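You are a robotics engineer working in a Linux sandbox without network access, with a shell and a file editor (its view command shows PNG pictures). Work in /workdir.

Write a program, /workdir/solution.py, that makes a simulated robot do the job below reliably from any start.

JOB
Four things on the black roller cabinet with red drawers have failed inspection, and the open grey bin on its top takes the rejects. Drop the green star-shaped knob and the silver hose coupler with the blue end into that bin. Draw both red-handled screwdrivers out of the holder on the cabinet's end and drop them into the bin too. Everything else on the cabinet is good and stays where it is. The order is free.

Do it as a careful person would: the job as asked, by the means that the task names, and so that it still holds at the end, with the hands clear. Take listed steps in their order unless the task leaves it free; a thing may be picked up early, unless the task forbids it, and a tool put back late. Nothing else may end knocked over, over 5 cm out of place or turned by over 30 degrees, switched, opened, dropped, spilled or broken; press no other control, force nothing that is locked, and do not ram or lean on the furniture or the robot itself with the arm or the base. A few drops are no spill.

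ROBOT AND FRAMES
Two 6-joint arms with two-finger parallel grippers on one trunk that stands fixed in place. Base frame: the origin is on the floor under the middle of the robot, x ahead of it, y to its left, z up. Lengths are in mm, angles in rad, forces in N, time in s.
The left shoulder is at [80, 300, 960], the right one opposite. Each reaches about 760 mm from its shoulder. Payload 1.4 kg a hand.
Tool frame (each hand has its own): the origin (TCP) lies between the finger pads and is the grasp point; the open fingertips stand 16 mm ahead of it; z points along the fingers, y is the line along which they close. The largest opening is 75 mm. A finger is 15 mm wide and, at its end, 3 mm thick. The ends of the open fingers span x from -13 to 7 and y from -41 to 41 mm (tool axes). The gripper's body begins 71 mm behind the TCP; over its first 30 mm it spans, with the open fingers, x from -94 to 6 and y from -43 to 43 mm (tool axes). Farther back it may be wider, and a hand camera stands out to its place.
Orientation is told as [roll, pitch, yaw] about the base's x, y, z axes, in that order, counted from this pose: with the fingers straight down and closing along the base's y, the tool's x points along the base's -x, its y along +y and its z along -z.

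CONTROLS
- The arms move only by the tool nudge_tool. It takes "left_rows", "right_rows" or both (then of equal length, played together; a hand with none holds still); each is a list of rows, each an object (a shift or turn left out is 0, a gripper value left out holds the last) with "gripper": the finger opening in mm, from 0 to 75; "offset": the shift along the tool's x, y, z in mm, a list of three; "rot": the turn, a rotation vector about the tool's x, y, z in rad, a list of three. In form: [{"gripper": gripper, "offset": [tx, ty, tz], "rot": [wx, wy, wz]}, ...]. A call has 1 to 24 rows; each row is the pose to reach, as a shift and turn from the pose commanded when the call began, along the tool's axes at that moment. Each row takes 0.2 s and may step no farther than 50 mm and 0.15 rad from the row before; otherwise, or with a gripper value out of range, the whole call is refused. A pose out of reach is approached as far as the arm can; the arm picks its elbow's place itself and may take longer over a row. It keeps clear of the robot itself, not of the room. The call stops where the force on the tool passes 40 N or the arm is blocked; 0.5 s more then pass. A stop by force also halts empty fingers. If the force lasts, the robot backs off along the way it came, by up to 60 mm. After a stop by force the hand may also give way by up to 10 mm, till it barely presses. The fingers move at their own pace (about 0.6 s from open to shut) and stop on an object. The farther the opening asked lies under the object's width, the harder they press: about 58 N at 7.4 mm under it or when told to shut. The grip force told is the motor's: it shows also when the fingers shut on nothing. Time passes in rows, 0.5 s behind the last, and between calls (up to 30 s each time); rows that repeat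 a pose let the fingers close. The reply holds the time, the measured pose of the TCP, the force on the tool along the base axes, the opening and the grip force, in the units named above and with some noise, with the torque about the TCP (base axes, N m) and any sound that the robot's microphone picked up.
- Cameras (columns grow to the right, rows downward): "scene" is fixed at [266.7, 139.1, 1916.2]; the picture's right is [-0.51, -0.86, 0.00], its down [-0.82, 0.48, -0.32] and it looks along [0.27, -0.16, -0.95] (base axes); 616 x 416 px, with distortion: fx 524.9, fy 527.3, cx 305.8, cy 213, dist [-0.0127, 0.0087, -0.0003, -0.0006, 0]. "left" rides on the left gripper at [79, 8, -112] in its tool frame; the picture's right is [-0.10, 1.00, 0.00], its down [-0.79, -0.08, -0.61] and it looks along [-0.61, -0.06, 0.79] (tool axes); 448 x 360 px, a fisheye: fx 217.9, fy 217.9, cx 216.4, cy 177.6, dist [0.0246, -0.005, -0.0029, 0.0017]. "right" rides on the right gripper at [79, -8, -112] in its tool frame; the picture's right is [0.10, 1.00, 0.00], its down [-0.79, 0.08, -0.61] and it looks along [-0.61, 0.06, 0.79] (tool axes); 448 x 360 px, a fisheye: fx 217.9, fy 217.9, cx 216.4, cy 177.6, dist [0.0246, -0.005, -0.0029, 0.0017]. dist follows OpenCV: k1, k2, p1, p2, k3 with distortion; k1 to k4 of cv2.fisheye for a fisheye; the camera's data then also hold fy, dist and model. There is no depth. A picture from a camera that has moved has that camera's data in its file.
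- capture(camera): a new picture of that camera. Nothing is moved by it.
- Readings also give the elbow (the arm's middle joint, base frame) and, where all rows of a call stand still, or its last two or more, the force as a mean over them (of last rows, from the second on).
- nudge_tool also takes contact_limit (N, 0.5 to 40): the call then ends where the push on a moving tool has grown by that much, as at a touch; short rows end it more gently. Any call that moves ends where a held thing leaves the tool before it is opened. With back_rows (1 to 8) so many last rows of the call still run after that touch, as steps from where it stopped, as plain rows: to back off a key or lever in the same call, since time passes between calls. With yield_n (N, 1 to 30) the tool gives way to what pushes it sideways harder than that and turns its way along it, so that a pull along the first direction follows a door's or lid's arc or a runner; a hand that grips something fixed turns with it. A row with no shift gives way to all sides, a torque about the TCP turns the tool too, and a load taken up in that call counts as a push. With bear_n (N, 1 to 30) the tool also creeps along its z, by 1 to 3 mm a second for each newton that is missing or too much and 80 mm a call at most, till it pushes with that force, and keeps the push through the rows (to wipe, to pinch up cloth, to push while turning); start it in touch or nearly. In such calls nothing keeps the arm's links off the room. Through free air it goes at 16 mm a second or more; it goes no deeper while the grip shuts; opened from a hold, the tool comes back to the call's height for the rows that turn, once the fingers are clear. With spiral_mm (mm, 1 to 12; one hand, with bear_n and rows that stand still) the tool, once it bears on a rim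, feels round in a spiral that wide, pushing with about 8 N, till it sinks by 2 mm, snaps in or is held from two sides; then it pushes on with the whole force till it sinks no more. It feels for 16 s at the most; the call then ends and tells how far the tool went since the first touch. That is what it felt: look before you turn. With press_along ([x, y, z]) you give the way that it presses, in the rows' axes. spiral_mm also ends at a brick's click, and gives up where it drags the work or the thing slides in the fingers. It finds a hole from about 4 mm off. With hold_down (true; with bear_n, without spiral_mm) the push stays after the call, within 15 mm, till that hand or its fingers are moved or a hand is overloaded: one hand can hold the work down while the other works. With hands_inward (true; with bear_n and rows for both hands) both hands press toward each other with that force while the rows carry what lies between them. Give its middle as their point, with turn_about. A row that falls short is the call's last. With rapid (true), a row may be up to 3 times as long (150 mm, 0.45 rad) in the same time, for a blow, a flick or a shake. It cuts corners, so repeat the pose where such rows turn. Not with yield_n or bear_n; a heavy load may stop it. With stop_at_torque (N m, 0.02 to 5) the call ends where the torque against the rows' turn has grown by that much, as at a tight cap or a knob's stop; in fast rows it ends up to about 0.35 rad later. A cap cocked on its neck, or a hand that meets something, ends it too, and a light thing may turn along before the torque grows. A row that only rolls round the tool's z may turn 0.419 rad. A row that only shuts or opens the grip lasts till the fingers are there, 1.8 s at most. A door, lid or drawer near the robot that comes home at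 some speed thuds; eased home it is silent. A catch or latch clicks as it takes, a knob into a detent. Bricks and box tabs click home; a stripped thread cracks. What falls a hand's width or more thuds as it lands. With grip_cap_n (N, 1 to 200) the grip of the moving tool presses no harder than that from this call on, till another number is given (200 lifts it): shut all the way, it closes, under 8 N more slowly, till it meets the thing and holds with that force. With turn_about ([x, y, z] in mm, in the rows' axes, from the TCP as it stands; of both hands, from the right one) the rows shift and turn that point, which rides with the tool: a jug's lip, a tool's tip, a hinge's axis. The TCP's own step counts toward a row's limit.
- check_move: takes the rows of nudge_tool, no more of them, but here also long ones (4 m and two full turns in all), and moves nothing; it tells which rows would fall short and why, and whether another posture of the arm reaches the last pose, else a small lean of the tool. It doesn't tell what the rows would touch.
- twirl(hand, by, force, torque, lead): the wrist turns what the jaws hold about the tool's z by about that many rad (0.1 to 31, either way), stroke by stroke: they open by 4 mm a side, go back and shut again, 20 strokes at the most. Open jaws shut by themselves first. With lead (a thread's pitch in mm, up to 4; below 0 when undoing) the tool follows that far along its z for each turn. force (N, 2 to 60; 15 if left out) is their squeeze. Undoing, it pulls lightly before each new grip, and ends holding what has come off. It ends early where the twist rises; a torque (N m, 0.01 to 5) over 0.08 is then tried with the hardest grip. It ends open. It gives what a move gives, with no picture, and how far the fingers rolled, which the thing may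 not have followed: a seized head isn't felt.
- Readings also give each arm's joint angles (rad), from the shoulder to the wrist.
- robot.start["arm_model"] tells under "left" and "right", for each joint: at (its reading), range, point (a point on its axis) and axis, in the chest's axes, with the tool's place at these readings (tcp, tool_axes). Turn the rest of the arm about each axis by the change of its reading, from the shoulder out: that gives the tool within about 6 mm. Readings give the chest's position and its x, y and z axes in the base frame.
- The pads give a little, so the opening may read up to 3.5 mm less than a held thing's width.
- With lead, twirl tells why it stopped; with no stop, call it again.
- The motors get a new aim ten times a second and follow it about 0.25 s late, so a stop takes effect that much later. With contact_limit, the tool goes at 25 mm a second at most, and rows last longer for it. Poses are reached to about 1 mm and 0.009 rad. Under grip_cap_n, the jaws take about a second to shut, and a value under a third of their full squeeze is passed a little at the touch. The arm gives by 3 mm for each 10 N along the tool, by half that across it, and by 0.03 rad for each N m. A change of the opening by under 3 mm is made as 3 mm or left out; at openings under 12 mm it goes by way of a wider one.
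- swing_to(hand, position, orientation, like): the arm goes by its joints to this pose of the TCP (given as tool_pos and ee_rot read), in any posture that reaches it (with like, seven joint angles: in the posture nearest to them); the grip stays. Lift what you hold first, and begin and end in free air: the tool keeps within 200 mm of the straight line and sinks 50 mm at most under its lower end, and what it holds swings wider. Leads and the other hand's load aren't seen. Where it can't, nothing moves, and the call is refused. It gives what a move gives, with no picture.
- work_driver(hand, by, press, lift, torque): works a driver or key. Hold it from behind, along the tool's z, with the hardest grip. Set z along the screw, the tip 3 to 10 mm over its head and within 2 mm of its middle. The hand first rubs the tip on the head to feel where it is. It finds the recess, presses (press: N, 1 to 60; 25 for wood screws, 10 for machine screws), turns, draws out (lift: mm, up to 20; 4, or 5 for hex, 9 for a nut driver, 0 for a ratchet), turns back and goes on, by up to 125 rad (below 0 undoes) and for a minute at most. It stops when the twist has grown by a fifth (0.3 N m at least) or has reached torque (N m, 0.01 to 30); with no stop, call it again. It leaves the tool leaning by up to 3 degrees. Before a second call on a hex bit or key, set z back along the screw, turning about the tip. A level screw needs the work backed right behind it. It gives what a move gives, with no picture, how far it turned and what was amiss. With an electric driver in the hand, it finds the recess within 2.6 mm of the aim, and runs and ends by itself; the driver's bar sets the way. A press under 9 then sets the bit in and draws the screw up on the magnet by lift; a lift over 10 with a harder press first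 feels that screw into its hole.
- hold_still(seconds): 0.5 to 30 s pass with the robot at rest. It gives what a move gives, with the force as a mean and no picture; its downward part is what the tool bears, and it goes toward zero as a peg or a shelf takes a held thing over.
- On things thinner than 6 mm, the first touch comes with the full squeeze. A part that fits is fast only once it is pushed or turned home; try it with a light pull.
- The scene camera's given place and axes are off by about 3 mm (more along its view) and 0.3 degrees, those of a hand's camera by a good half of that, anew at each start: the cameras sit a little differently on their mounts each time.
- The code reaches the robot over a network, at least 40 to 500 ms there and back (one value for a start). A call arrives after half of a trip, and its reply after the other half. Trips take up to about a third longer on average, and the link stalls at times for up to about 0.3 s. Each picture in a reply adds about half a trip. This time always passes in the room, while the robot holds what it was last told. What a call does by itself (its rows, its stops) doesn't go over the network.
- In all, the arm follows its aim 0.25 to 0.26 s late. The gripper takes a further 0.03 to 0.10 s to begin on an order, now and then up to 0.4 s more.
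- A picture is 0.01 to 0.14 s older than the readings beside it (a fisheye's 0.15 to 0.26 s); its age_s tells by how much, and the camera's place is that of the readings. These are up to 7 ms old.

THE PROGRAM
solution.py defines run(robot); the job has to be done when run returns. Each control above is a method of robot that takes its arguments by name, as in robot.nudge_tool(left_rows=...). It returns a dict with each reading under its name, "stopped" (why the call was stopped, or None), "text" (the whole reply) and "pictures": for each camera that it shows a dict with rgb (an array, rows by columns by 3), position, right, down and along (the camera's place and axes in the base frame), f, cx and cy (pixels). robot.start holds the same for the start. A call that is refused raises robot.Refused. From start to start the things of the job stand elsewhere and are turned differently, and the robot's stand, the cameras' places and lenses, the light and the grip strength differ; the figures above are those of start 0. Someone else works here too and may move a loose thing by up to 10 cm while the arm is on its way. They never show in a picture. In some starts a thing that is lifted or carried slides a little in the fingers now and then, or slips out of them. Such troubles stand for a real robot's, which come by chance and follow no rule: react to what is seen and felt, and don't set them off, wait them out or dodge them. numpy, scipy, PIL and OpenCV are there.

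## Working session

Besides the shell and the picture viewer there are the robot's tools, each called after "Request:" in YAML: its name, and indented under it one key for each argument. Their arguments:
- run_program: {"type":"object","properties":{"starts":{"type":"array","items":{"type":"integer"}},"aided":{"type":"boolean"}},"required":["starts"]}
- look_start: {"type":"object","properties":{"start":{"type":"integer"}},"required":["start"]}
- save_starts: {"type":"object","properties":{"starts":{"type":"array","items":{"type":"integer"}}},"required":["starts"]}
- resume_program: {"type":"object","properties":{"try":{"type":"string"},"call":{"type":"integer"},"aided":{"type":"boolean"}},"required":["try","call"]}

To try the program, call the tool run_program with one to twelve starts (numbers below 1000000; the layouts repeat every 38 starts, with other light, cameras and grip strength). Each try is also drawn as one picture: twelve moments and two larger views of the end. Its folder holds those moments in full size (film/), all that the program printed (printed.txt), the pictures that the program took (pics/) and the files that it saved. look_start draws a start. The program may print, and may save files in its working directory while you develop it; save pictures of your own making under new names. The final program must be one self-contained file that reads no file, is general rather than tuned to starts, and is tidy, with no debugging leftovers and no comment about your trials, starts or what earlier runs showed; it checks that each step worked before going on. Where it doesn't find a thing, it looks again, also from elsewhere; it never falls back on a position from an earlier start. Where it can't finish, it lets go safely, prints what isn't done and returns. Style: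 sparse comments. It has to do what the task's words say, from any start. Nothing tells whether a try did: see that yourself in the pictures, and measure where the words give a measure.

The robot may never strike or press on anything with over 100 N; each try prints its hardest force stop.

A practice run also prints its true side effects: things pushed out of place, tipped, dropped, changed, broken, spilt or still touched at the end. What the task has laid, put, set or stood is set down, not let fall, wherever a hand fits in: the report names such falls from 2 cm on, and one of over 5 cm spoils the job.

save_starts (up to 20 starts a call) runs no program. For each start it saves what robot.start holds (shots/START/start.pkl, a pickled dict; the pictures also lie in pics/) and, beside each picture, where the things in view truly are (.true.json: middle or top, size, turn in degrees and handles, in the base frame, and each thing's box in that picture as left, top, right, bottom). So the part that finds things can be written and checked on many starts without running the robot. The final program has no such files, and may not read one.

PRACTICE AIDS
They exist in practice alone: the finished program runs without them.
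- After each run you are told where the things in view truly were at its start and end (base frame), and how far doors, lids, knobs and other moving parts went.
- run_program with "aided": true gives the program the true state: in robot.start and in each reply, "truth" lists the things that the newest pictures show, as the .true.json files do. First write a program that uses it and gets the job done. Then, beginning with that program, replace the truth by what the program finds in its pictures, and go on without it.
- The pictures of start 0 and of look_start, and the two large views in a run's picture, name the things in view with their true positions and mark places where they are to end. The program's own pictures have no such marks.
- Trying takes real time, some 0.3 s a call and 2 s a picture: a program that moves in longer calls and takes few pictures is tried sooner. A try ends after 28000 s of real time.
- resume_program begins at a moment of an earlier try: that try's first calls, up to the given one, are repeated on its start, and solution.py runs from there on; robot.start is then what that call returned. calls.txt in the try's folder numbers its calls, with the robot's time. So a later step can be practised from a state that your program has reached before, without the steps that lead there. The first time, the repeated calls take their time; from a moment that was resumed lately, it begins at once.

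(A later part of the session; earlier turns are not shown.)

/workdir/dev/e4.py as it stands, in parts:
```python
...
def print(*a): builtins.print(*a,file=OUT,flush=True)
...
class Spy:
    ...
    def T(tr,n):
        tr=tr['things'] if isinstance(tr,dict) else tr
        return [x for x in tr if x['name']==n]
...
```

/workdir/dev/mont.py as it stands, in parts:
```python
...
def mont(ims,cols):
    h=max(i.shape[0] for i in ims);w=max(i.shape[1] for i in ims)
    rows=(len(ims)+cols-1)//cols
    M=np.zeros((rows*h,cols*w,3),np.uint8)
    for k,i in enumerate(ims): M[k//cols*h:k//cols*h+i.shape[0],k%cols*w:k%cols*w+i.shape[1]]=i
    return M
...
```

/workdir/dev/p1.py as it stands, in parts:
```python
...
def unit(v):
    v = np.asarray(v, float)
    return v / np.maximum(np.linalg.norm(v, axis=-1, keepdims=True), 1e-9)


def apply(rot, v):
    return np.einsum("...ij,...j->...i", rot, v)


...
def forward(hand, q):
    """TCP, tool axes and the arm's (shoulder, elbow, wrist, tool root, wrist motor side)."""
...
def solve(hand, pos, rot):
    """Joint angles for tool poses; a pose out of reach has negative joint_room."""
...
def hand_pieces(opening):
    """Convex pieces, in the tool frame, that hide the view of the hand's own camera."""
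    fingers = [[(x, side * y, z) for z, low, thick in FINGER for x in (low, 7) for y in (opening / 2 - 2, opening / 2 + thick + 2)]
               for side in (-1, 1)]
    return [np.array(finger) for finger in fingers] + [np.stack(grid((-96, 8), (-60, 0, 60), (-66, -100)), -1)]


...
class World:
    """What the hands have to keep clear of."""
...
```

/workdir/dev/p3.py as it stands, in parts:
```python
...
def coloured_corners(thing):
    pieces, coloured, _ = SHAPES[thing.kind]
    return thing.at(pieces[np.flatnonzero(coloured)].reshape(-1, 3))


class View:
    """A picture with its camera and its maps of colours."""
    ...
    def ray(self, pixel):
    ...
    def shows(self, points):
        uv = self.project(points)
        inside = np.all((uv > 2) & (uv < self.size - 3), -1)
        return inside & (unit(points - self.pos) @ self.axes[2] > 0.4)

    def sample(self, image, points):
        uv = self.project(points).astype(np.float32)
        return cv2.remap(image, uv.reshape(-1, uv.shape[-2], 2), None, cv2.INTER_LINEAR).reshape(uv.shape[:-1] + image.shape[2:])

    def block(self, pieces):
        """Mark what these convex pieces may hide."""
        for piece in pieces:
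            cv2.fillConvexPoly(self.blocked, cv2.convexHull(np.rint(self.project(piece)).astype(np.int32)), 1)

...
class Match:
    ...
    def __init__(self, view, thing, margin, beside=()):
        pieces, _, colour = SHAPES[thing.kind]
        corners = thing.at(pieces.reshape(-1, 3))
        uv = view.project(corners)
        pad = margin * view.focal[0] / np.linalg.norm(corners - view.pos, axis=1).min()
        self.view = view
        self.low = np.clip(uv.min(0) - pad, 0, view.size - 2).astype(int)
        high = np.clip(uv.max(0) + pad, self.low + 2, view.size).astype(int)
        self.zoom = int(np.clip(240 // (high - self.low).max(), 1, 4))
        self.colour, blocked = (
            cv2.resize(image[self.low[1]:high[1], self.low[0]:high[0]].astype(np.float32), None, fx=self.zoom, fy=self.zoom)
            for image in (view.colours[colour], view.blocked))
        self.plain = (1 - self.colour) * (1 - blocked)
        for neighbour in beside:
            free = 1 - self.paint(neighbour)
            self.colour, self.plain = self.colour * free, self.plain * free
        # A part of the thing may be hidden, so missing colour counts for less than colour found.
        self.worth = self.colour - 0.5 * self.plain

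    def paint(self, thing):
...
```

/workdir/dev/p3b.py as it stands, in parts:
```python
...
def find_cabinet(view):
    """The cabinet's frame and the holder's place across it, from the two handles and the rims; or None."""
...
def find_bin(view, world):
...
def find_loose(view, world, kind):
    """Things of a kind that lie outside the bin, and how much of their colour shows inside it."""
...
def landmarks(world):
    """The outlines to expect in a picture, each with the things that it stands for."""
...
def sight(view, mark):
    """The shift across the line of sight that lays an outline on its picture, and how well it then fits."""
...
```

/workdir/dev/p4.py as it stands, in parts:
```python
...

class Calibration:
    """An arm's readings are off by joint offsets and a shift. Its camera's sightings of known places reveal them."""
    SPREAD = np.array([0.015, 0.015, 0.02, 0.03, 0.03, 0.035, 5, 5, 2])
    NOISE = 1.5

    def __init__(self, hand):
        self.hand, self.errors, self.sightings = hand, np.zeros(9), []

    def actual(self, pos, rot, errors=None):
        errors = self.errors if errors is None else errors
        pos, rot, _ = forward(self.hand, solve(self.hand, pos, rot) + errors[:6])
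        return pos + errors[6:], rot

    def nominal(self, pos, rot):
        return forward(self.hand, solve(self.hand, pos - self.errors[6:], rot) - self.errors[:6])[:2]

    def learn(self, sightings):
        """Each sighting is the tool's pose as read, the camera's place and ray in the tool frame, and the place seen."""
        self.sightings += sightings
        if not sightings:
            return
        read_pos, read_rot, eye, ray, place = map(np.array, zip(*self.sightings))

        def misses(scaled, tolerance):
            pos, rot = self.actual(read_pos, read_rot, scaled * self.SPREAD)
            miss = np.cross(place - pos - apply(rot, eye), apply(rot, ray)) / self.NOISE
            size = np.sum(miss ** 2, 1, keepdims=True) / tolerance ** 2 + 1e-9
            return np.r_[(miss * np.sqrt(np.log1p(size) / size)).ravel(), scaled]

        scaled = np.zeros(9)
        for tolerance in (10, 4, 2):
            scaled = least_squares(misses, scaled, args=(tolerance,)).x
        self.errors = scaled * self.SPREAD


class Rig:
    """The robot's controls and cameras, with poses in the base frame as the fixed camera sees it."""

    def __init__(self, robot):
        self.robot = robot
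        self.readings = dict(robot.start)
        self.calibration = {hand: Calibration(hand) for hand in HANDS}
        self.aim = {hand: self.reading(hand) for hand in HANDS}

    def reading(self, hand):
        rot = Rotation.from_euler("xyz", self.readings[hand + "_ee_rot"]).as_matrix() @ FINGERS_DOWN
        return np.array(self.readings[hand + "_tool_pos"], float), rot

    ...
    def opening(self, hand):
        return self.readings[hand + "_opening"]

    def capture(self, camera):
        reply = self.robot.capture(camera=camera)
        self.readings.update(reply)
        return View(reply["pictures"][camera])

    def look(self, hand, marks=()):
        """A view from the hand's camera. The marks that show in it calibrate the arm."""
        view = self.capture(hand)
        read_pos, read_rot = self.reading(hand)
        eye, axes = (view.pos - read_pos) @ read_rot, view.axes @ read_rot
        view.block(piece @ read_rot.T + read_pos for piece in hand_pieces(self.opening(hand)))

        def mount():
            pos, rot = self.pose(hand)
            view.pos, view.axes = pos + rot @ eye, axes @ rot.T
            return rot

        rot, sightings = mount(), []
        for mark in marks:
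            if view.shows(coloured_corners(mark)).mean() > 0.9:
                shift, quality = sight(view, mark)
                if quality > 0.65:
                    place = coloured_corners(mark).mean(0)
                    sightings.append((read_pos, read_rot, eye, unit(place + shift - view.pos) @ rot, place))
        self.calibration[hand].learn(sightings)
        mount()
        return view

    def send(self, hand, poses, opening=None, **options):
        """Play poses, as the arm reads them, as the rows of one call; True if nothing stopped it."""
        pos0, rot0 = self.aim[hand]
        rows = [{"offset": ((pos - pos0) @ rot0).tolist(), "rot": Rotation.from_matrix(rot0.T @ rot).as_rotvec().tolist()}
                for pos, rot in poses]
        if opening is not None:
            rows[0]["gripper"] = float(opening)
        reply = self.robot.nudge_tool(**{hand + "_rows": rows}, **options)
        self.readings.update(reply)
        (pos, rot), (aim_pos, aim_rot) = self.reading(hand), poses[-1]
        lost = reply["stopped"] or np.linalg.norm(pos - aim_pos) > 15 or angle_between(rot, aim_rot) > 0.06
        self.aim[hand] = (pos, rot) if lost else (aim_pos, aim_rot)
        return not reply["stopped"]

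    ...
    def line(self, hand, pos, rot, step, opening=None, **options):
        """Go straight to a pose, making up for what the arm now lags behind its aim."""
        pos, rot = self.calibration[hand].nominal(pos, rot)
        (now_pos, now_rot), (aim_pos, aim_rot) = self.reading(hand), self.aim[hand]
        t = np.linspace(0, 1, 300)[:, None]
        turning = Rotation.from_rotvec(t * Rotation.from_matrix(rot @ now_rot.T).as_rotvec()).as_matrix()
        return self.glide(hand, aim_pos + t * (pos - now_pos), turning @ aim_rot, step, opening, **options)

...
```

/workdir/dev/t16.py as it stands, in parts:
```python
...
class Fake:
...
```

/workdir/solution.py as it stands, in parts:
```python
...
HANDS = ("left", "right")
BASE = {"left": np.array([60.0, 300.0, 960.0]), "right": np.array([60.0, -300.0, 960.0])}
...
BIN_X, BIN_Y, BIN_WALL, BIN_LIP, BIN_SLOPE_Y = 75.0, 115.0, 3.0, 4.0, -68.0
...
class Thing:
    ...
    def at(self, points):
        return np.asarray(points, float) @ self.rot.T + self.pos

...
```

View /workdir/view/a.png

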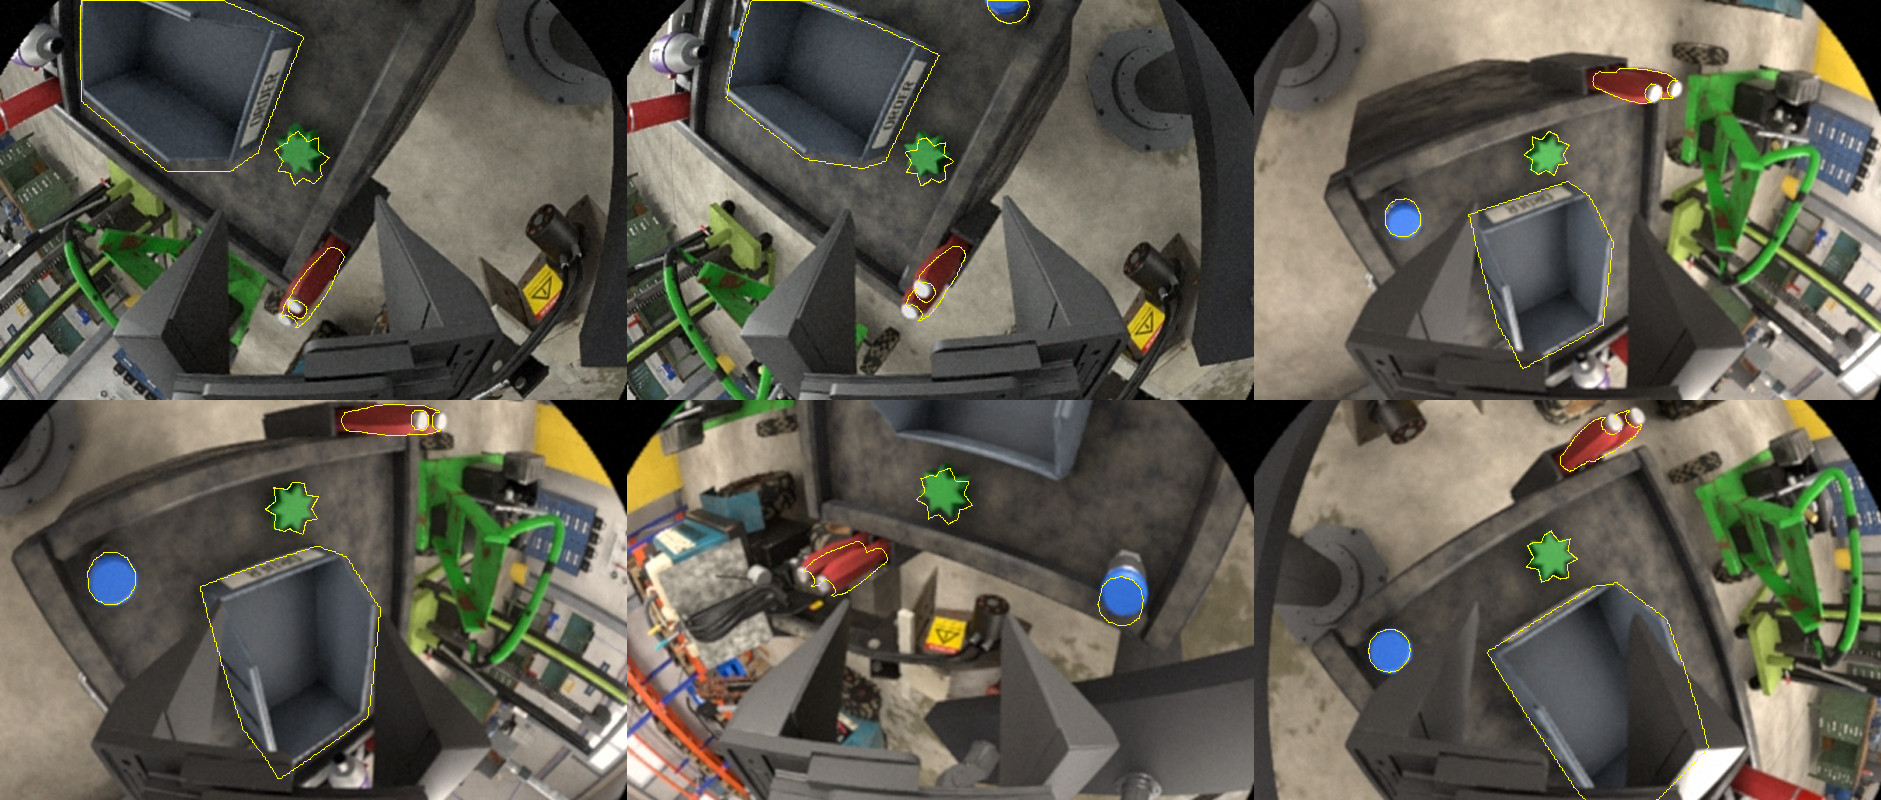

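```bash
cd /workdir/dev && python3 - <<'EOF'
s=open('p3.py').read()
s=s.replace("""        self.colour, blocked = (
            cv2.resize(image[self.low[1]:high[1], self.low[0]:high[0]].astype(np.float32), None, fx=self.zoom, fy=self.zoom)
            for image in (view.colours[colour], view.blocked))
        self.plain = (1 - self.colour) * (1 - blocked)
        for neighbour in beside:
            free = 1 - self.paint(neighbour)
            self.colour, self.plain = self.colour * free, self.plain * free
""","""        self.colour, free = (
            cv2.resize(image[self.low[1]:high[1], self.low[0]:high[0]].astype(np.float32), None, fx=self.zoom, fy=self.zoom)
            for image in (view.colours[colour], 1 - view.blocked))
        for neighbour in beside:
            free *= 1 - self.paint(neighbour)
        self.colour, self.plain = self.colour * free, (1 - self.colour) * free
""")
open('p3.py','w').write(s)
EOF
cat > t17.py <<'EOF'
from t16 import *
for run in sys.argv[1:]:
    L=pickle.load(open(f'../runs/{run}/log.pkl','rb'));fake=Fake(L);rig=Rig(fake)
    v=View(L[0][2]);c,hy=find_cabinet(v);W=World(c,None,hy);W.bin=find_bin(v,W);W.things=sum([find_loose(v,W,k)[0] for k in WANTED],[])
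    marks=[m for m,_ in landmarks(W)];ids={h:[] for h in HANDS}
    for e in L[1:]:
        k,c,p,r=e
        if c=='scene' or (c=='left' and 9<k<33): continue
        fake.cur=e;v=rig.look(c,marks);ids[c]+=[k]*(len(rig.calibration[c].sightings)-len(ids[c]))
    for h in HANDS:
        C=rig.calibration[h];P,R,eye,ray,place=map(np.array,zip(*C.sightings));q=solve(h,P,R);I=np.array(ids[h])
        isbin=np.linalg.norm(place[:,:2]-W.bin.pos[:2],axis=1)<30
        for name,S in (('joint',np.zeros(15)),('+mount',np.r_[[.003]*3,[1.5]*3,[0]*9]),('+mountbig',np.r_[[.02]*3,[4]*3,[0]*9]),('+scale',np.r_[[.003]*3,[1.5]*3,[.02]*6,0,0,0]),('+basetilt',np.r_[[.003]*3,[1.5]*3,[0]*6,.02,.02,0]),('+sag',np.r_[[.003]*3,[1.5]*3,[0]*8,.03])):
            sp=np.r_[C.SPREAD,S]
            def miss(x):
                e=x*sp;qq=q+e[:6]+e[15:21]*(q-q.mean(0));qq[:,5]+=e[23]*R[:,2,1];p,r,_=forward(h,qq);T=cv2.Rodrigues(np.r_[e[21:23],0])[0];p=(p-BASE[h])@T.T+BASE[h]+e[6:9];r=T@r
                return np.cross(place-p-apply(r,eye+e[12:15]),apply(r,ray@cv2.Rodrigues(e[9:12].copy())[0].T))
            x=least_squares(lambda x:np.r_[miss(x)[~isbin].ravel()/1.5,x],np.zeros(24)).x;m=np.linalg.norm(miss(x),axis=1);e=x*sp
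            print(run,h[0],name,'rms',np.sqrt((m[~isbin]**2).mean()).round(1),'bin',np.sqrt((m[isbin]**2).mean()).round(1),np.degrees(e[:6]),e[6:9],np.degrees(e[9:12]),e[12:15],100*e[15:21],np.degrees(e[21:]))
            if name=='joint': print('    ',' '.join(f'{k}:{m[(I==k)&~isbin].mean():.0f}' for k in np.unique(I)))
EOF
python3 t17.py 007_start21 007_start27
```

```text
007_start21 l joint rms 3.0 bin 6.9 [ 0.7  0.3 -0.4  0.6 -0.2  3. ] [-4.5 -1.5 -0.8] [0. 0. 0.] [0. 0. 0.] [0. 0. 0. 0. 0. 0.] [0. 0. 0.]
     8:2 34:2 36:3 38:2 41:5 44:2 46:3 48:3 51:5 54:3 56:2 58:1 60:2
007_start21 l +mount rms 1.9 bin 4.7 [-0.  -0.2  0.3  0.8 -0.5  2.4] [ 3.7  1.6 -1.4] [-0.  -0.3 -0. ] [-2.7  1.4  1.1] [0. 0. 0. 0. 0. 0.] [0. 0. 0.]
007_start21 l +mountbig rms 1.7 bin 4.2 [-0.1 -0.3  0.4  0.6 -0.7  2. ] [ 2.4  2.4 -1.1] [ 0.1 -1.   0.2] [0.3 2.6 5.8] [0. 0. 0. 0. 0. 0.] [0. 0. 0.]
007_start21 l +scale rms 1.8 bin 4.8 [ 0.   0.1  0.3  0.3 -0.5  2.3] [ 3.1  3.1 -0.9] [-0.1 -0.3 -0. ] [-2.9  1.   0.3] [-0.6 -0.7 -1.4 -0.1  0.1  0.3] [0. 0. 0.]
007_start21 l +basetilt rms 1.9 bin 4.6 [-0.   0.   0.3  0.7 -0.5  2.3] [ 3.7  1.7 -1.5] [-0.  -0.3 -0. ] [-2.6  1.5  1.1] [-0.  0. -0.  0. -0.  0.] [ 0.  -0.2  0. ]
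007_start21 l +sag rms 1.6 bin 4.6 [ 0.1  0.2 -0.1  1.1 -0.4  1.6] [ 4.7  0.2 -0.8] [-0.1 -0.3 -0. ] [-2.9  0.6  0.5] [0. 0. 0. 0. 0. 0.] [0.  0.  2.1]
007_start21 r joint rms 3.6 bin 16.4 [ 0.3  1.4 -1.1 -2.7  0.4  3.1] [-11.9  -1.4   3. ] [0. 0. 0.] [0. 0. 0.] [0. 0. 0. 0. 0. 0.] [0. 0. 0.]
     64:4 66:3 68:3 70:2 72:2 74:2 76:3 79:4 81:4 83:5 86:3 89:4 92:2
007_start21 r +mount rms 2.2 bin 16.4 [-0.3  0.1  0.1 -2.5 -0.   2.6] [-7.8  6.5 -1.1] [-0.2 -0.2  0. ] [-2.7  0.4  0.2] [0. 0. 0. 0. 0. 0.] [0. 0. 0.]
007_start21 r +mountbig rms 2.2 bin 16.4 [-0.   0.1 -0.  -2.4 -0.1  1.8] [-6.1  4.1 -1.2] [-0.7 -0.2  0.8] [-2.6 -1.4  0.7] [0. 0. 0. 0. 0. 0.] [0. 0. 0.]
007_start21 r +scale rms 2.1 bin 16.8 [ 0.1 -0.   0.2 -2.6  0.3  2.8] [-7.5  4.8 -1.8] [-0.1 -0.2  0. ] [-2.2  0.4  0.6] [ 1.1 -1.5 -1.  -1.1  0.9 -0.2] [0. 0. 0.]
007_start21 r +basetilt rms 1.8 bin 19.2 [ 0.1  0.1  0.7 -3.  -0.4  3.5] [-4.7  1.7 -1.1] [-0.1 -0.2  0. ] [-2.6  0.4  0.2] [ 0.  0.  0. -0. -0.  0.] [-1.6 -1.6  0. ]
007_start21 r +sag rms 2.2 bin 16.4 [-0.3  0.1  0.1 -2.5 -0.1  2.6] [-7.8  6.2 -1.4] [-0.2 -0.2  0. ] [-2.6  0.3  0.5] [0. 0. 0. 0. 0. 0.] [ 0.   0.  -0.2]
007_start27 l joint rms 1.8 bin 4.7 [ 0.2 -0.6  1.1  0.2  1.1  2.1] [ 2.4 -3.  -0.7] [0. 0. 0.] [0. 0. 0.] [0. 0. 0. 0. 0. 0.] [0. 0. 0.]
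     7:2 9:2 34:1 37:1 39:2 41:1 44:1 47:1 50:1 53:3 56:1 58:2 61:1 64:2
007_start27 l +mount rms 1.6 bin 4.2 [ 0.3 -0.4  0.7  0.2  1.   2.2] [-0.3 -2.8 -1. ] [0. 0. 0.] [ 1.1 -0.   0.1] [0. 0. 0. 0. 0. 0.] [0. 0. 0.]
007_start27 l +mountbig rms 1.6 bin 4.3 [ 0.2 -0.4  0.7  0.2  1.   1.8] [-0.5 -2.4 -0.9] [ 0.2 -0.1  0.4] [2.  1.3 0.7] [0. 0. 0. 0. 0. 0.] [0. 0. 0.]
007_start27 l +scale rms 1.6 bin 4.3 [ 0.3 -0.2  0.6  0.2  0.9  2.2] [-1.  -2.8 -0.9] [0.1 0.  0. ] [ 1. -0. -0.] [-0.4 -0.4 -0.9 -1.2 -0.1  0.1] [0. 0. 0.]
007_start27 l +basetilt rms 1.6 bin 4.2 [0.2 0.1 0.9 0.  1.  2. ] [-0.4 -2.7 -1.5] [0. 0. 0.] [1.1 0.  0. ] [0. 0. 0. 0. 0. 0.] [ 0.3 -0.7  0. ]
007_start27 l +sag rms 1.6 bin 4.3 [ 0.3 -0.4  0.7  0.2  1.   2.2] [-0.3 -2.8 -1. ] [0. 0. 0.] [ 1.1 -0.   0.1] [0. 0. 0. 0. 0. 0.] [0.  0.  0.1]
007_start27 r joint rms 2.0 bin 2.5 [-0.7  0.7 -0.2  1.6 -0.9 -1.9] [-2.6 -2.3  1. ] [0. 0. 0.] [0. 0. 0.] [0. 0. 0. 0. 0. 0.] [0. 0. 0.]
     68:2 70:3 73:2 76:2 78:1 80:2 82:2 85:2 87:1 89:2 92:1 95:1 98:2
007_start27 r +mount rms 1.4 bin 3.0 [-0.5  0.1  0.6  1.2 -1.  -1.6] [ 1.2 -2.4 -0.6] [-0.  -0.1  0. ] [-1.3 -0.5  1.7] [0. 0. 0. 0. 0. 0.] [0. 0. 0.]
007_start27 r +mountbig rms 1.3 bin 3.2 [-0.5  0.1  0.5  1.1 -1.1 -1.5] [-0.3 -3.7 -0.5] [-0.2 -0.2 -0.2] [-1.  -1.8  4. ] [0. 0. 0. 0. 0. 0.] [0. 0. 0.]
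007_start27 r +scale rms 1.4 bin 3.5 [-0.5  0.3  0.7  0.8 -1.  -1.6] [-0.1 -2.5 -0.5] [-0.  -0.1  0. ] [-1.4 -0.4  0.7] [ 0.1 -0.1 -0.5 -0.   0.8  0.1] [0. 0. 0.]
007_start27 r +basetilt rms 1.4 bin 2.5 [-0.4 -0.1  0.6  1.2 -1.  -1.5] [ 1.4 -3.  -0.7] [-0.  -0.1  0. ] [-1.2 -0.6  1.7] [ 0. -0.  0. -0. -0. -0.] [-0.4 -0.2  0. ]
007_start27 r +sag rms 1.4 bin 3.2 [-0.5  0.1  0.4  1.3 -0.9 -1.7] [ 0.8 -2.1 -0.4] [-0.  -0.1  0. ] [-1.3 -0.5  1.5] [0. 0. 0. 0. 0. 0.] [0.  0.  0.3]
```

```bash
cd /workdir/dev && cat > t18.py <<'EOF'
from t16 import *
ims=[]
for run,ks in (('007_start21',(41,64,70,72)),('007_start27',(7,44,70,92))):
    L=pickle.load(open(f'../runs/{run}/log.pkl','rb'));fake=Fake(L);rig=Rig(fake)
    for e in L:
        if e[0] in ks:
            fake.cur=e;v=rig.look(e[1]);m=np.dstack([v.blocked*90,v.colours['slate']*255,v.colours['slate']*255]).astype(np.uint8)
            ims+=[e[2]['rgb'][:,:,::-1],m]
cv2.imwrite('../view/a.png',mont(ims,4))
EOF
python3 t18.py
```

```text
(no output)
```

View /workdir/view/a.png

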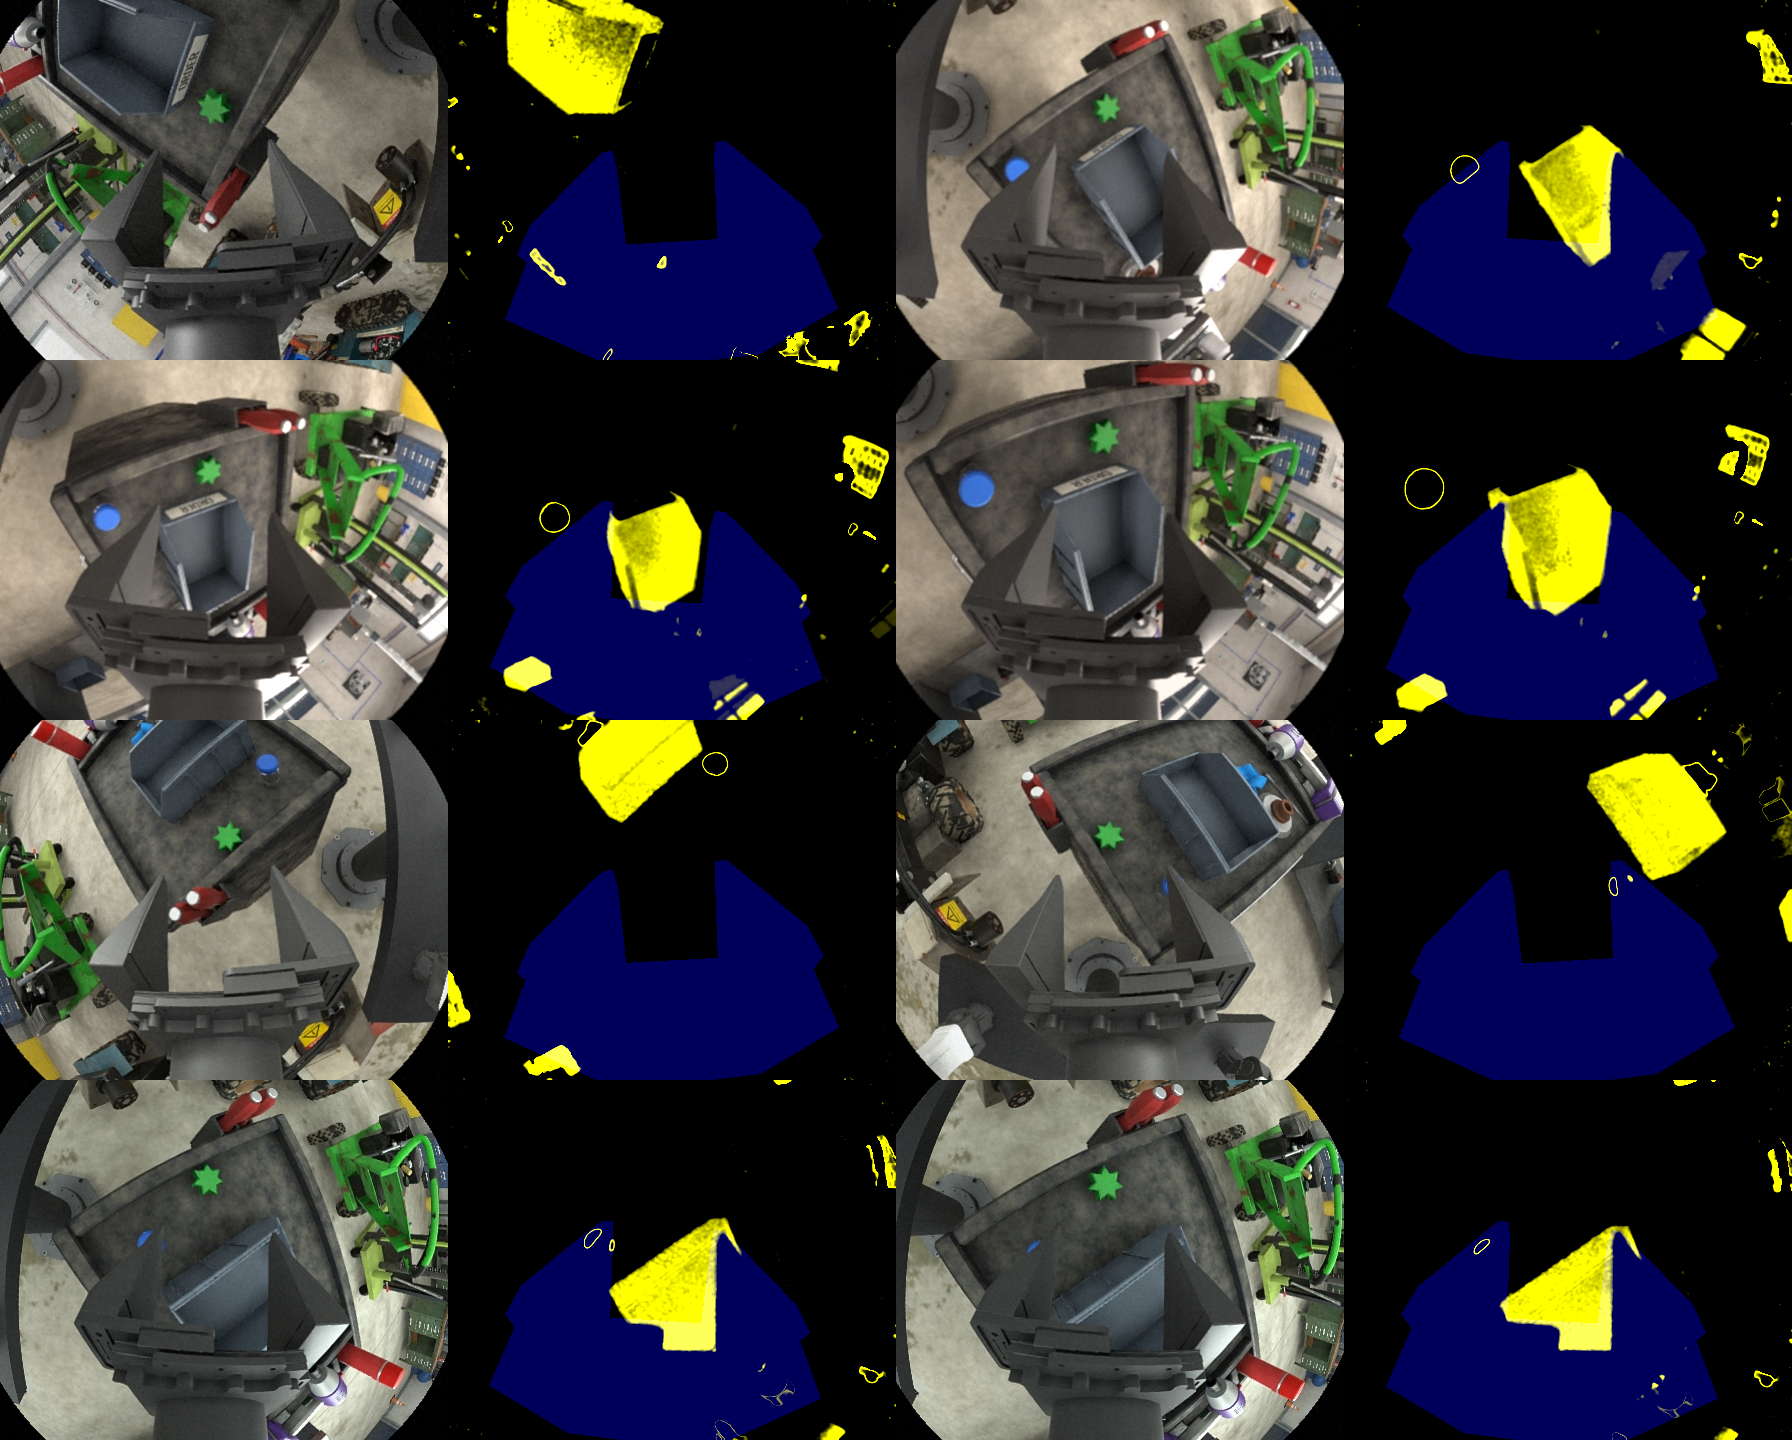

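```bash
cd /workdir/dev && python3 - <<'EOF'
s=open('p4.py').read()
a=s.index('class Calibration:');b=s.index('class Rig:')
s=s[:a]+'''class Calibration:
    """The errors in what an arm reads, as its camera's sightings of known places reveal them."""
    # Joint offsets, a shift of the whole arm, and the shift and turn of the camera on its mount.
    SPREAD = np.r_[0.015, 0.015, 0.02, 0.03, 0.03, 0.035, 5, 5, 2, [1.5] * 3, [0.003] * 3]

    def __init__(self, hand):
        self.hand, self.errors, self.sightings = hand, np.zeros(15), []

    def actual(self, pos, rot):
        pos, rot, _ = forward(self.hand, solve(self.hand, pos, rot) + self.errors[:6])
        return pos + self.errors[6:9], rot

    def nominal(self, pos, rot):
        return forward(self.hand, solve(self.hand, pos - self.errors[6:9], rot) - self.errors[:6])[:2]

    def camera(self, pos, rot, eye):
        """For a tool pose as read: the camera's place, and the turn that takes its rays from tool to base axes."""
        pos, rot = self.actual(pos, rot)
        return pos + apply(rot, eye + self.errors[9:12]), rot @ Rotation.from_rotvec(self.errors[12:]).as_matrix()

    def learn(self, sightings):
        """A sighting is the tool pose as read, the camera's place and ray in it, the place seen and its doubt."""
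        if not sightings:
            return
        self.sightings += sightings
        pos, rot, eye, ray, place, doubt = map(np.array, zip(*self.sightings))

        def misses(scaled, tolerance):
            self.errors = scaled * self.SPREAD
            origin, turning = self.camera(pos, rot, eye)
            miss = np.cross(place - origin, apply(turning, ray)) / doubt[:, None]
            # A thing may have been moved, so a large miss counts for little.
            size = np.sum(miss ** 2, 1, keepdims=True) / tolerance ** 2 + 1e-9
            return np.r_[(miss * np.sqrt(np.log1p(size) / size)).ravel(), scaled]

        scaled = np.zeros(15)
        for tolerance in (10, 3):
            scaled = least_squares(misses, scaled, args=(tolerance,)).x
        self.errors = scaled * self.SPREAD


'''+s[b:]
a=s.index('    def look(self');b=s.index('    def send(self')
s=s[:a]+'''    def look(self, hand, marks=()):
        """A view from the hand's camera. The marks that show in it calibrate the arm."""
        view, calibration = self.capture(hand), self.calibration[hand]
        pos, rot = self.reading(hand)
        view.block(piece @ rot.T + pos for piece in hand_pieces(self.opening(hand)))
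        eye, axes = (view.pos - pos) @ rot, view.axes @ rot

        def mount():
            view.pos, turning = calibration.camera(pos, rot, eye)
            view.axes = axes @ turning.T
            return turning

        turning, sightings = mount(), []
        for mark in marks:
            shift, quality = sight(view, mark)
            corners = coloured_corners(mark)
            if quality > 0.65 and view.exposes(corners + shift).mean() > 0.75:
                ray = unit(corners.mean(0) + shift - view.pos) @ turning
                sightings.append((pos, rot, eye, ray, corners.mean(0), 3.0 if mark.kind == "bin" else 1.5))
        calibration.learn(sightings)
        mount()
        return view

'''+s[b:]
open('p4.py','w').write(s)
s=open('p3.py').read()
s=s.replace('''    def block(self, pieces):''','''    def exposes(self, points):
        return self.shows(points) & (self.sample(self.blocked, points) == 0)

    def block(self, pieces):''')
open('p3.py','w').write(s)
EOF
cat > t19.py <<'EOF'
from t16 import *
L=pickle.load(open('../runs/007_start21/log.pkl','rb'));fake=Fake(L);rig=Rig(fake);ims=[]
v=View(L[0][2]);c,hy=find_cabinet(v);W=World(c,None,hy);W.bin=find_bin(v,W);W.things=sum([find_loose(v,W,k)[0] for k in WANTED],[])
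marks=[m for m,_ in landmarks(W) if m.kind!='bin']
for e in L[1:]:
    fake.cur=e;rig.look(e[1],marks)
for e in L[1:]:
    if e[0] in (8,41,51,46,70,72):
        fake.cur=e;v=rig.look(e[1]);x,z=np.meshgrid(np.arange(-100,100,.4),np.arange(970,880,-.4))
        im=v.sample(e[2]['rgb'][:,:,::-1].copy(),W.bin.at(np.stack([x,0*x-BIN_Y,z],-1)))
        for xx in(-75,-50,50,75): cv2.line(im,(int((xx+100)/.4),0),(int((xx+100)/.4),225),(0,255,255),1)
        for zz in(900,950): cv2.line(im,(0,int((970-zz)/.4)),(500,int((970-zz)/.4)),(0,255,255),1)
        ims.append(im)
cv2.imwrite('../view/a.png',mont(ims,3))
EOF
python3 t19.py
```

```text
(no output)
```

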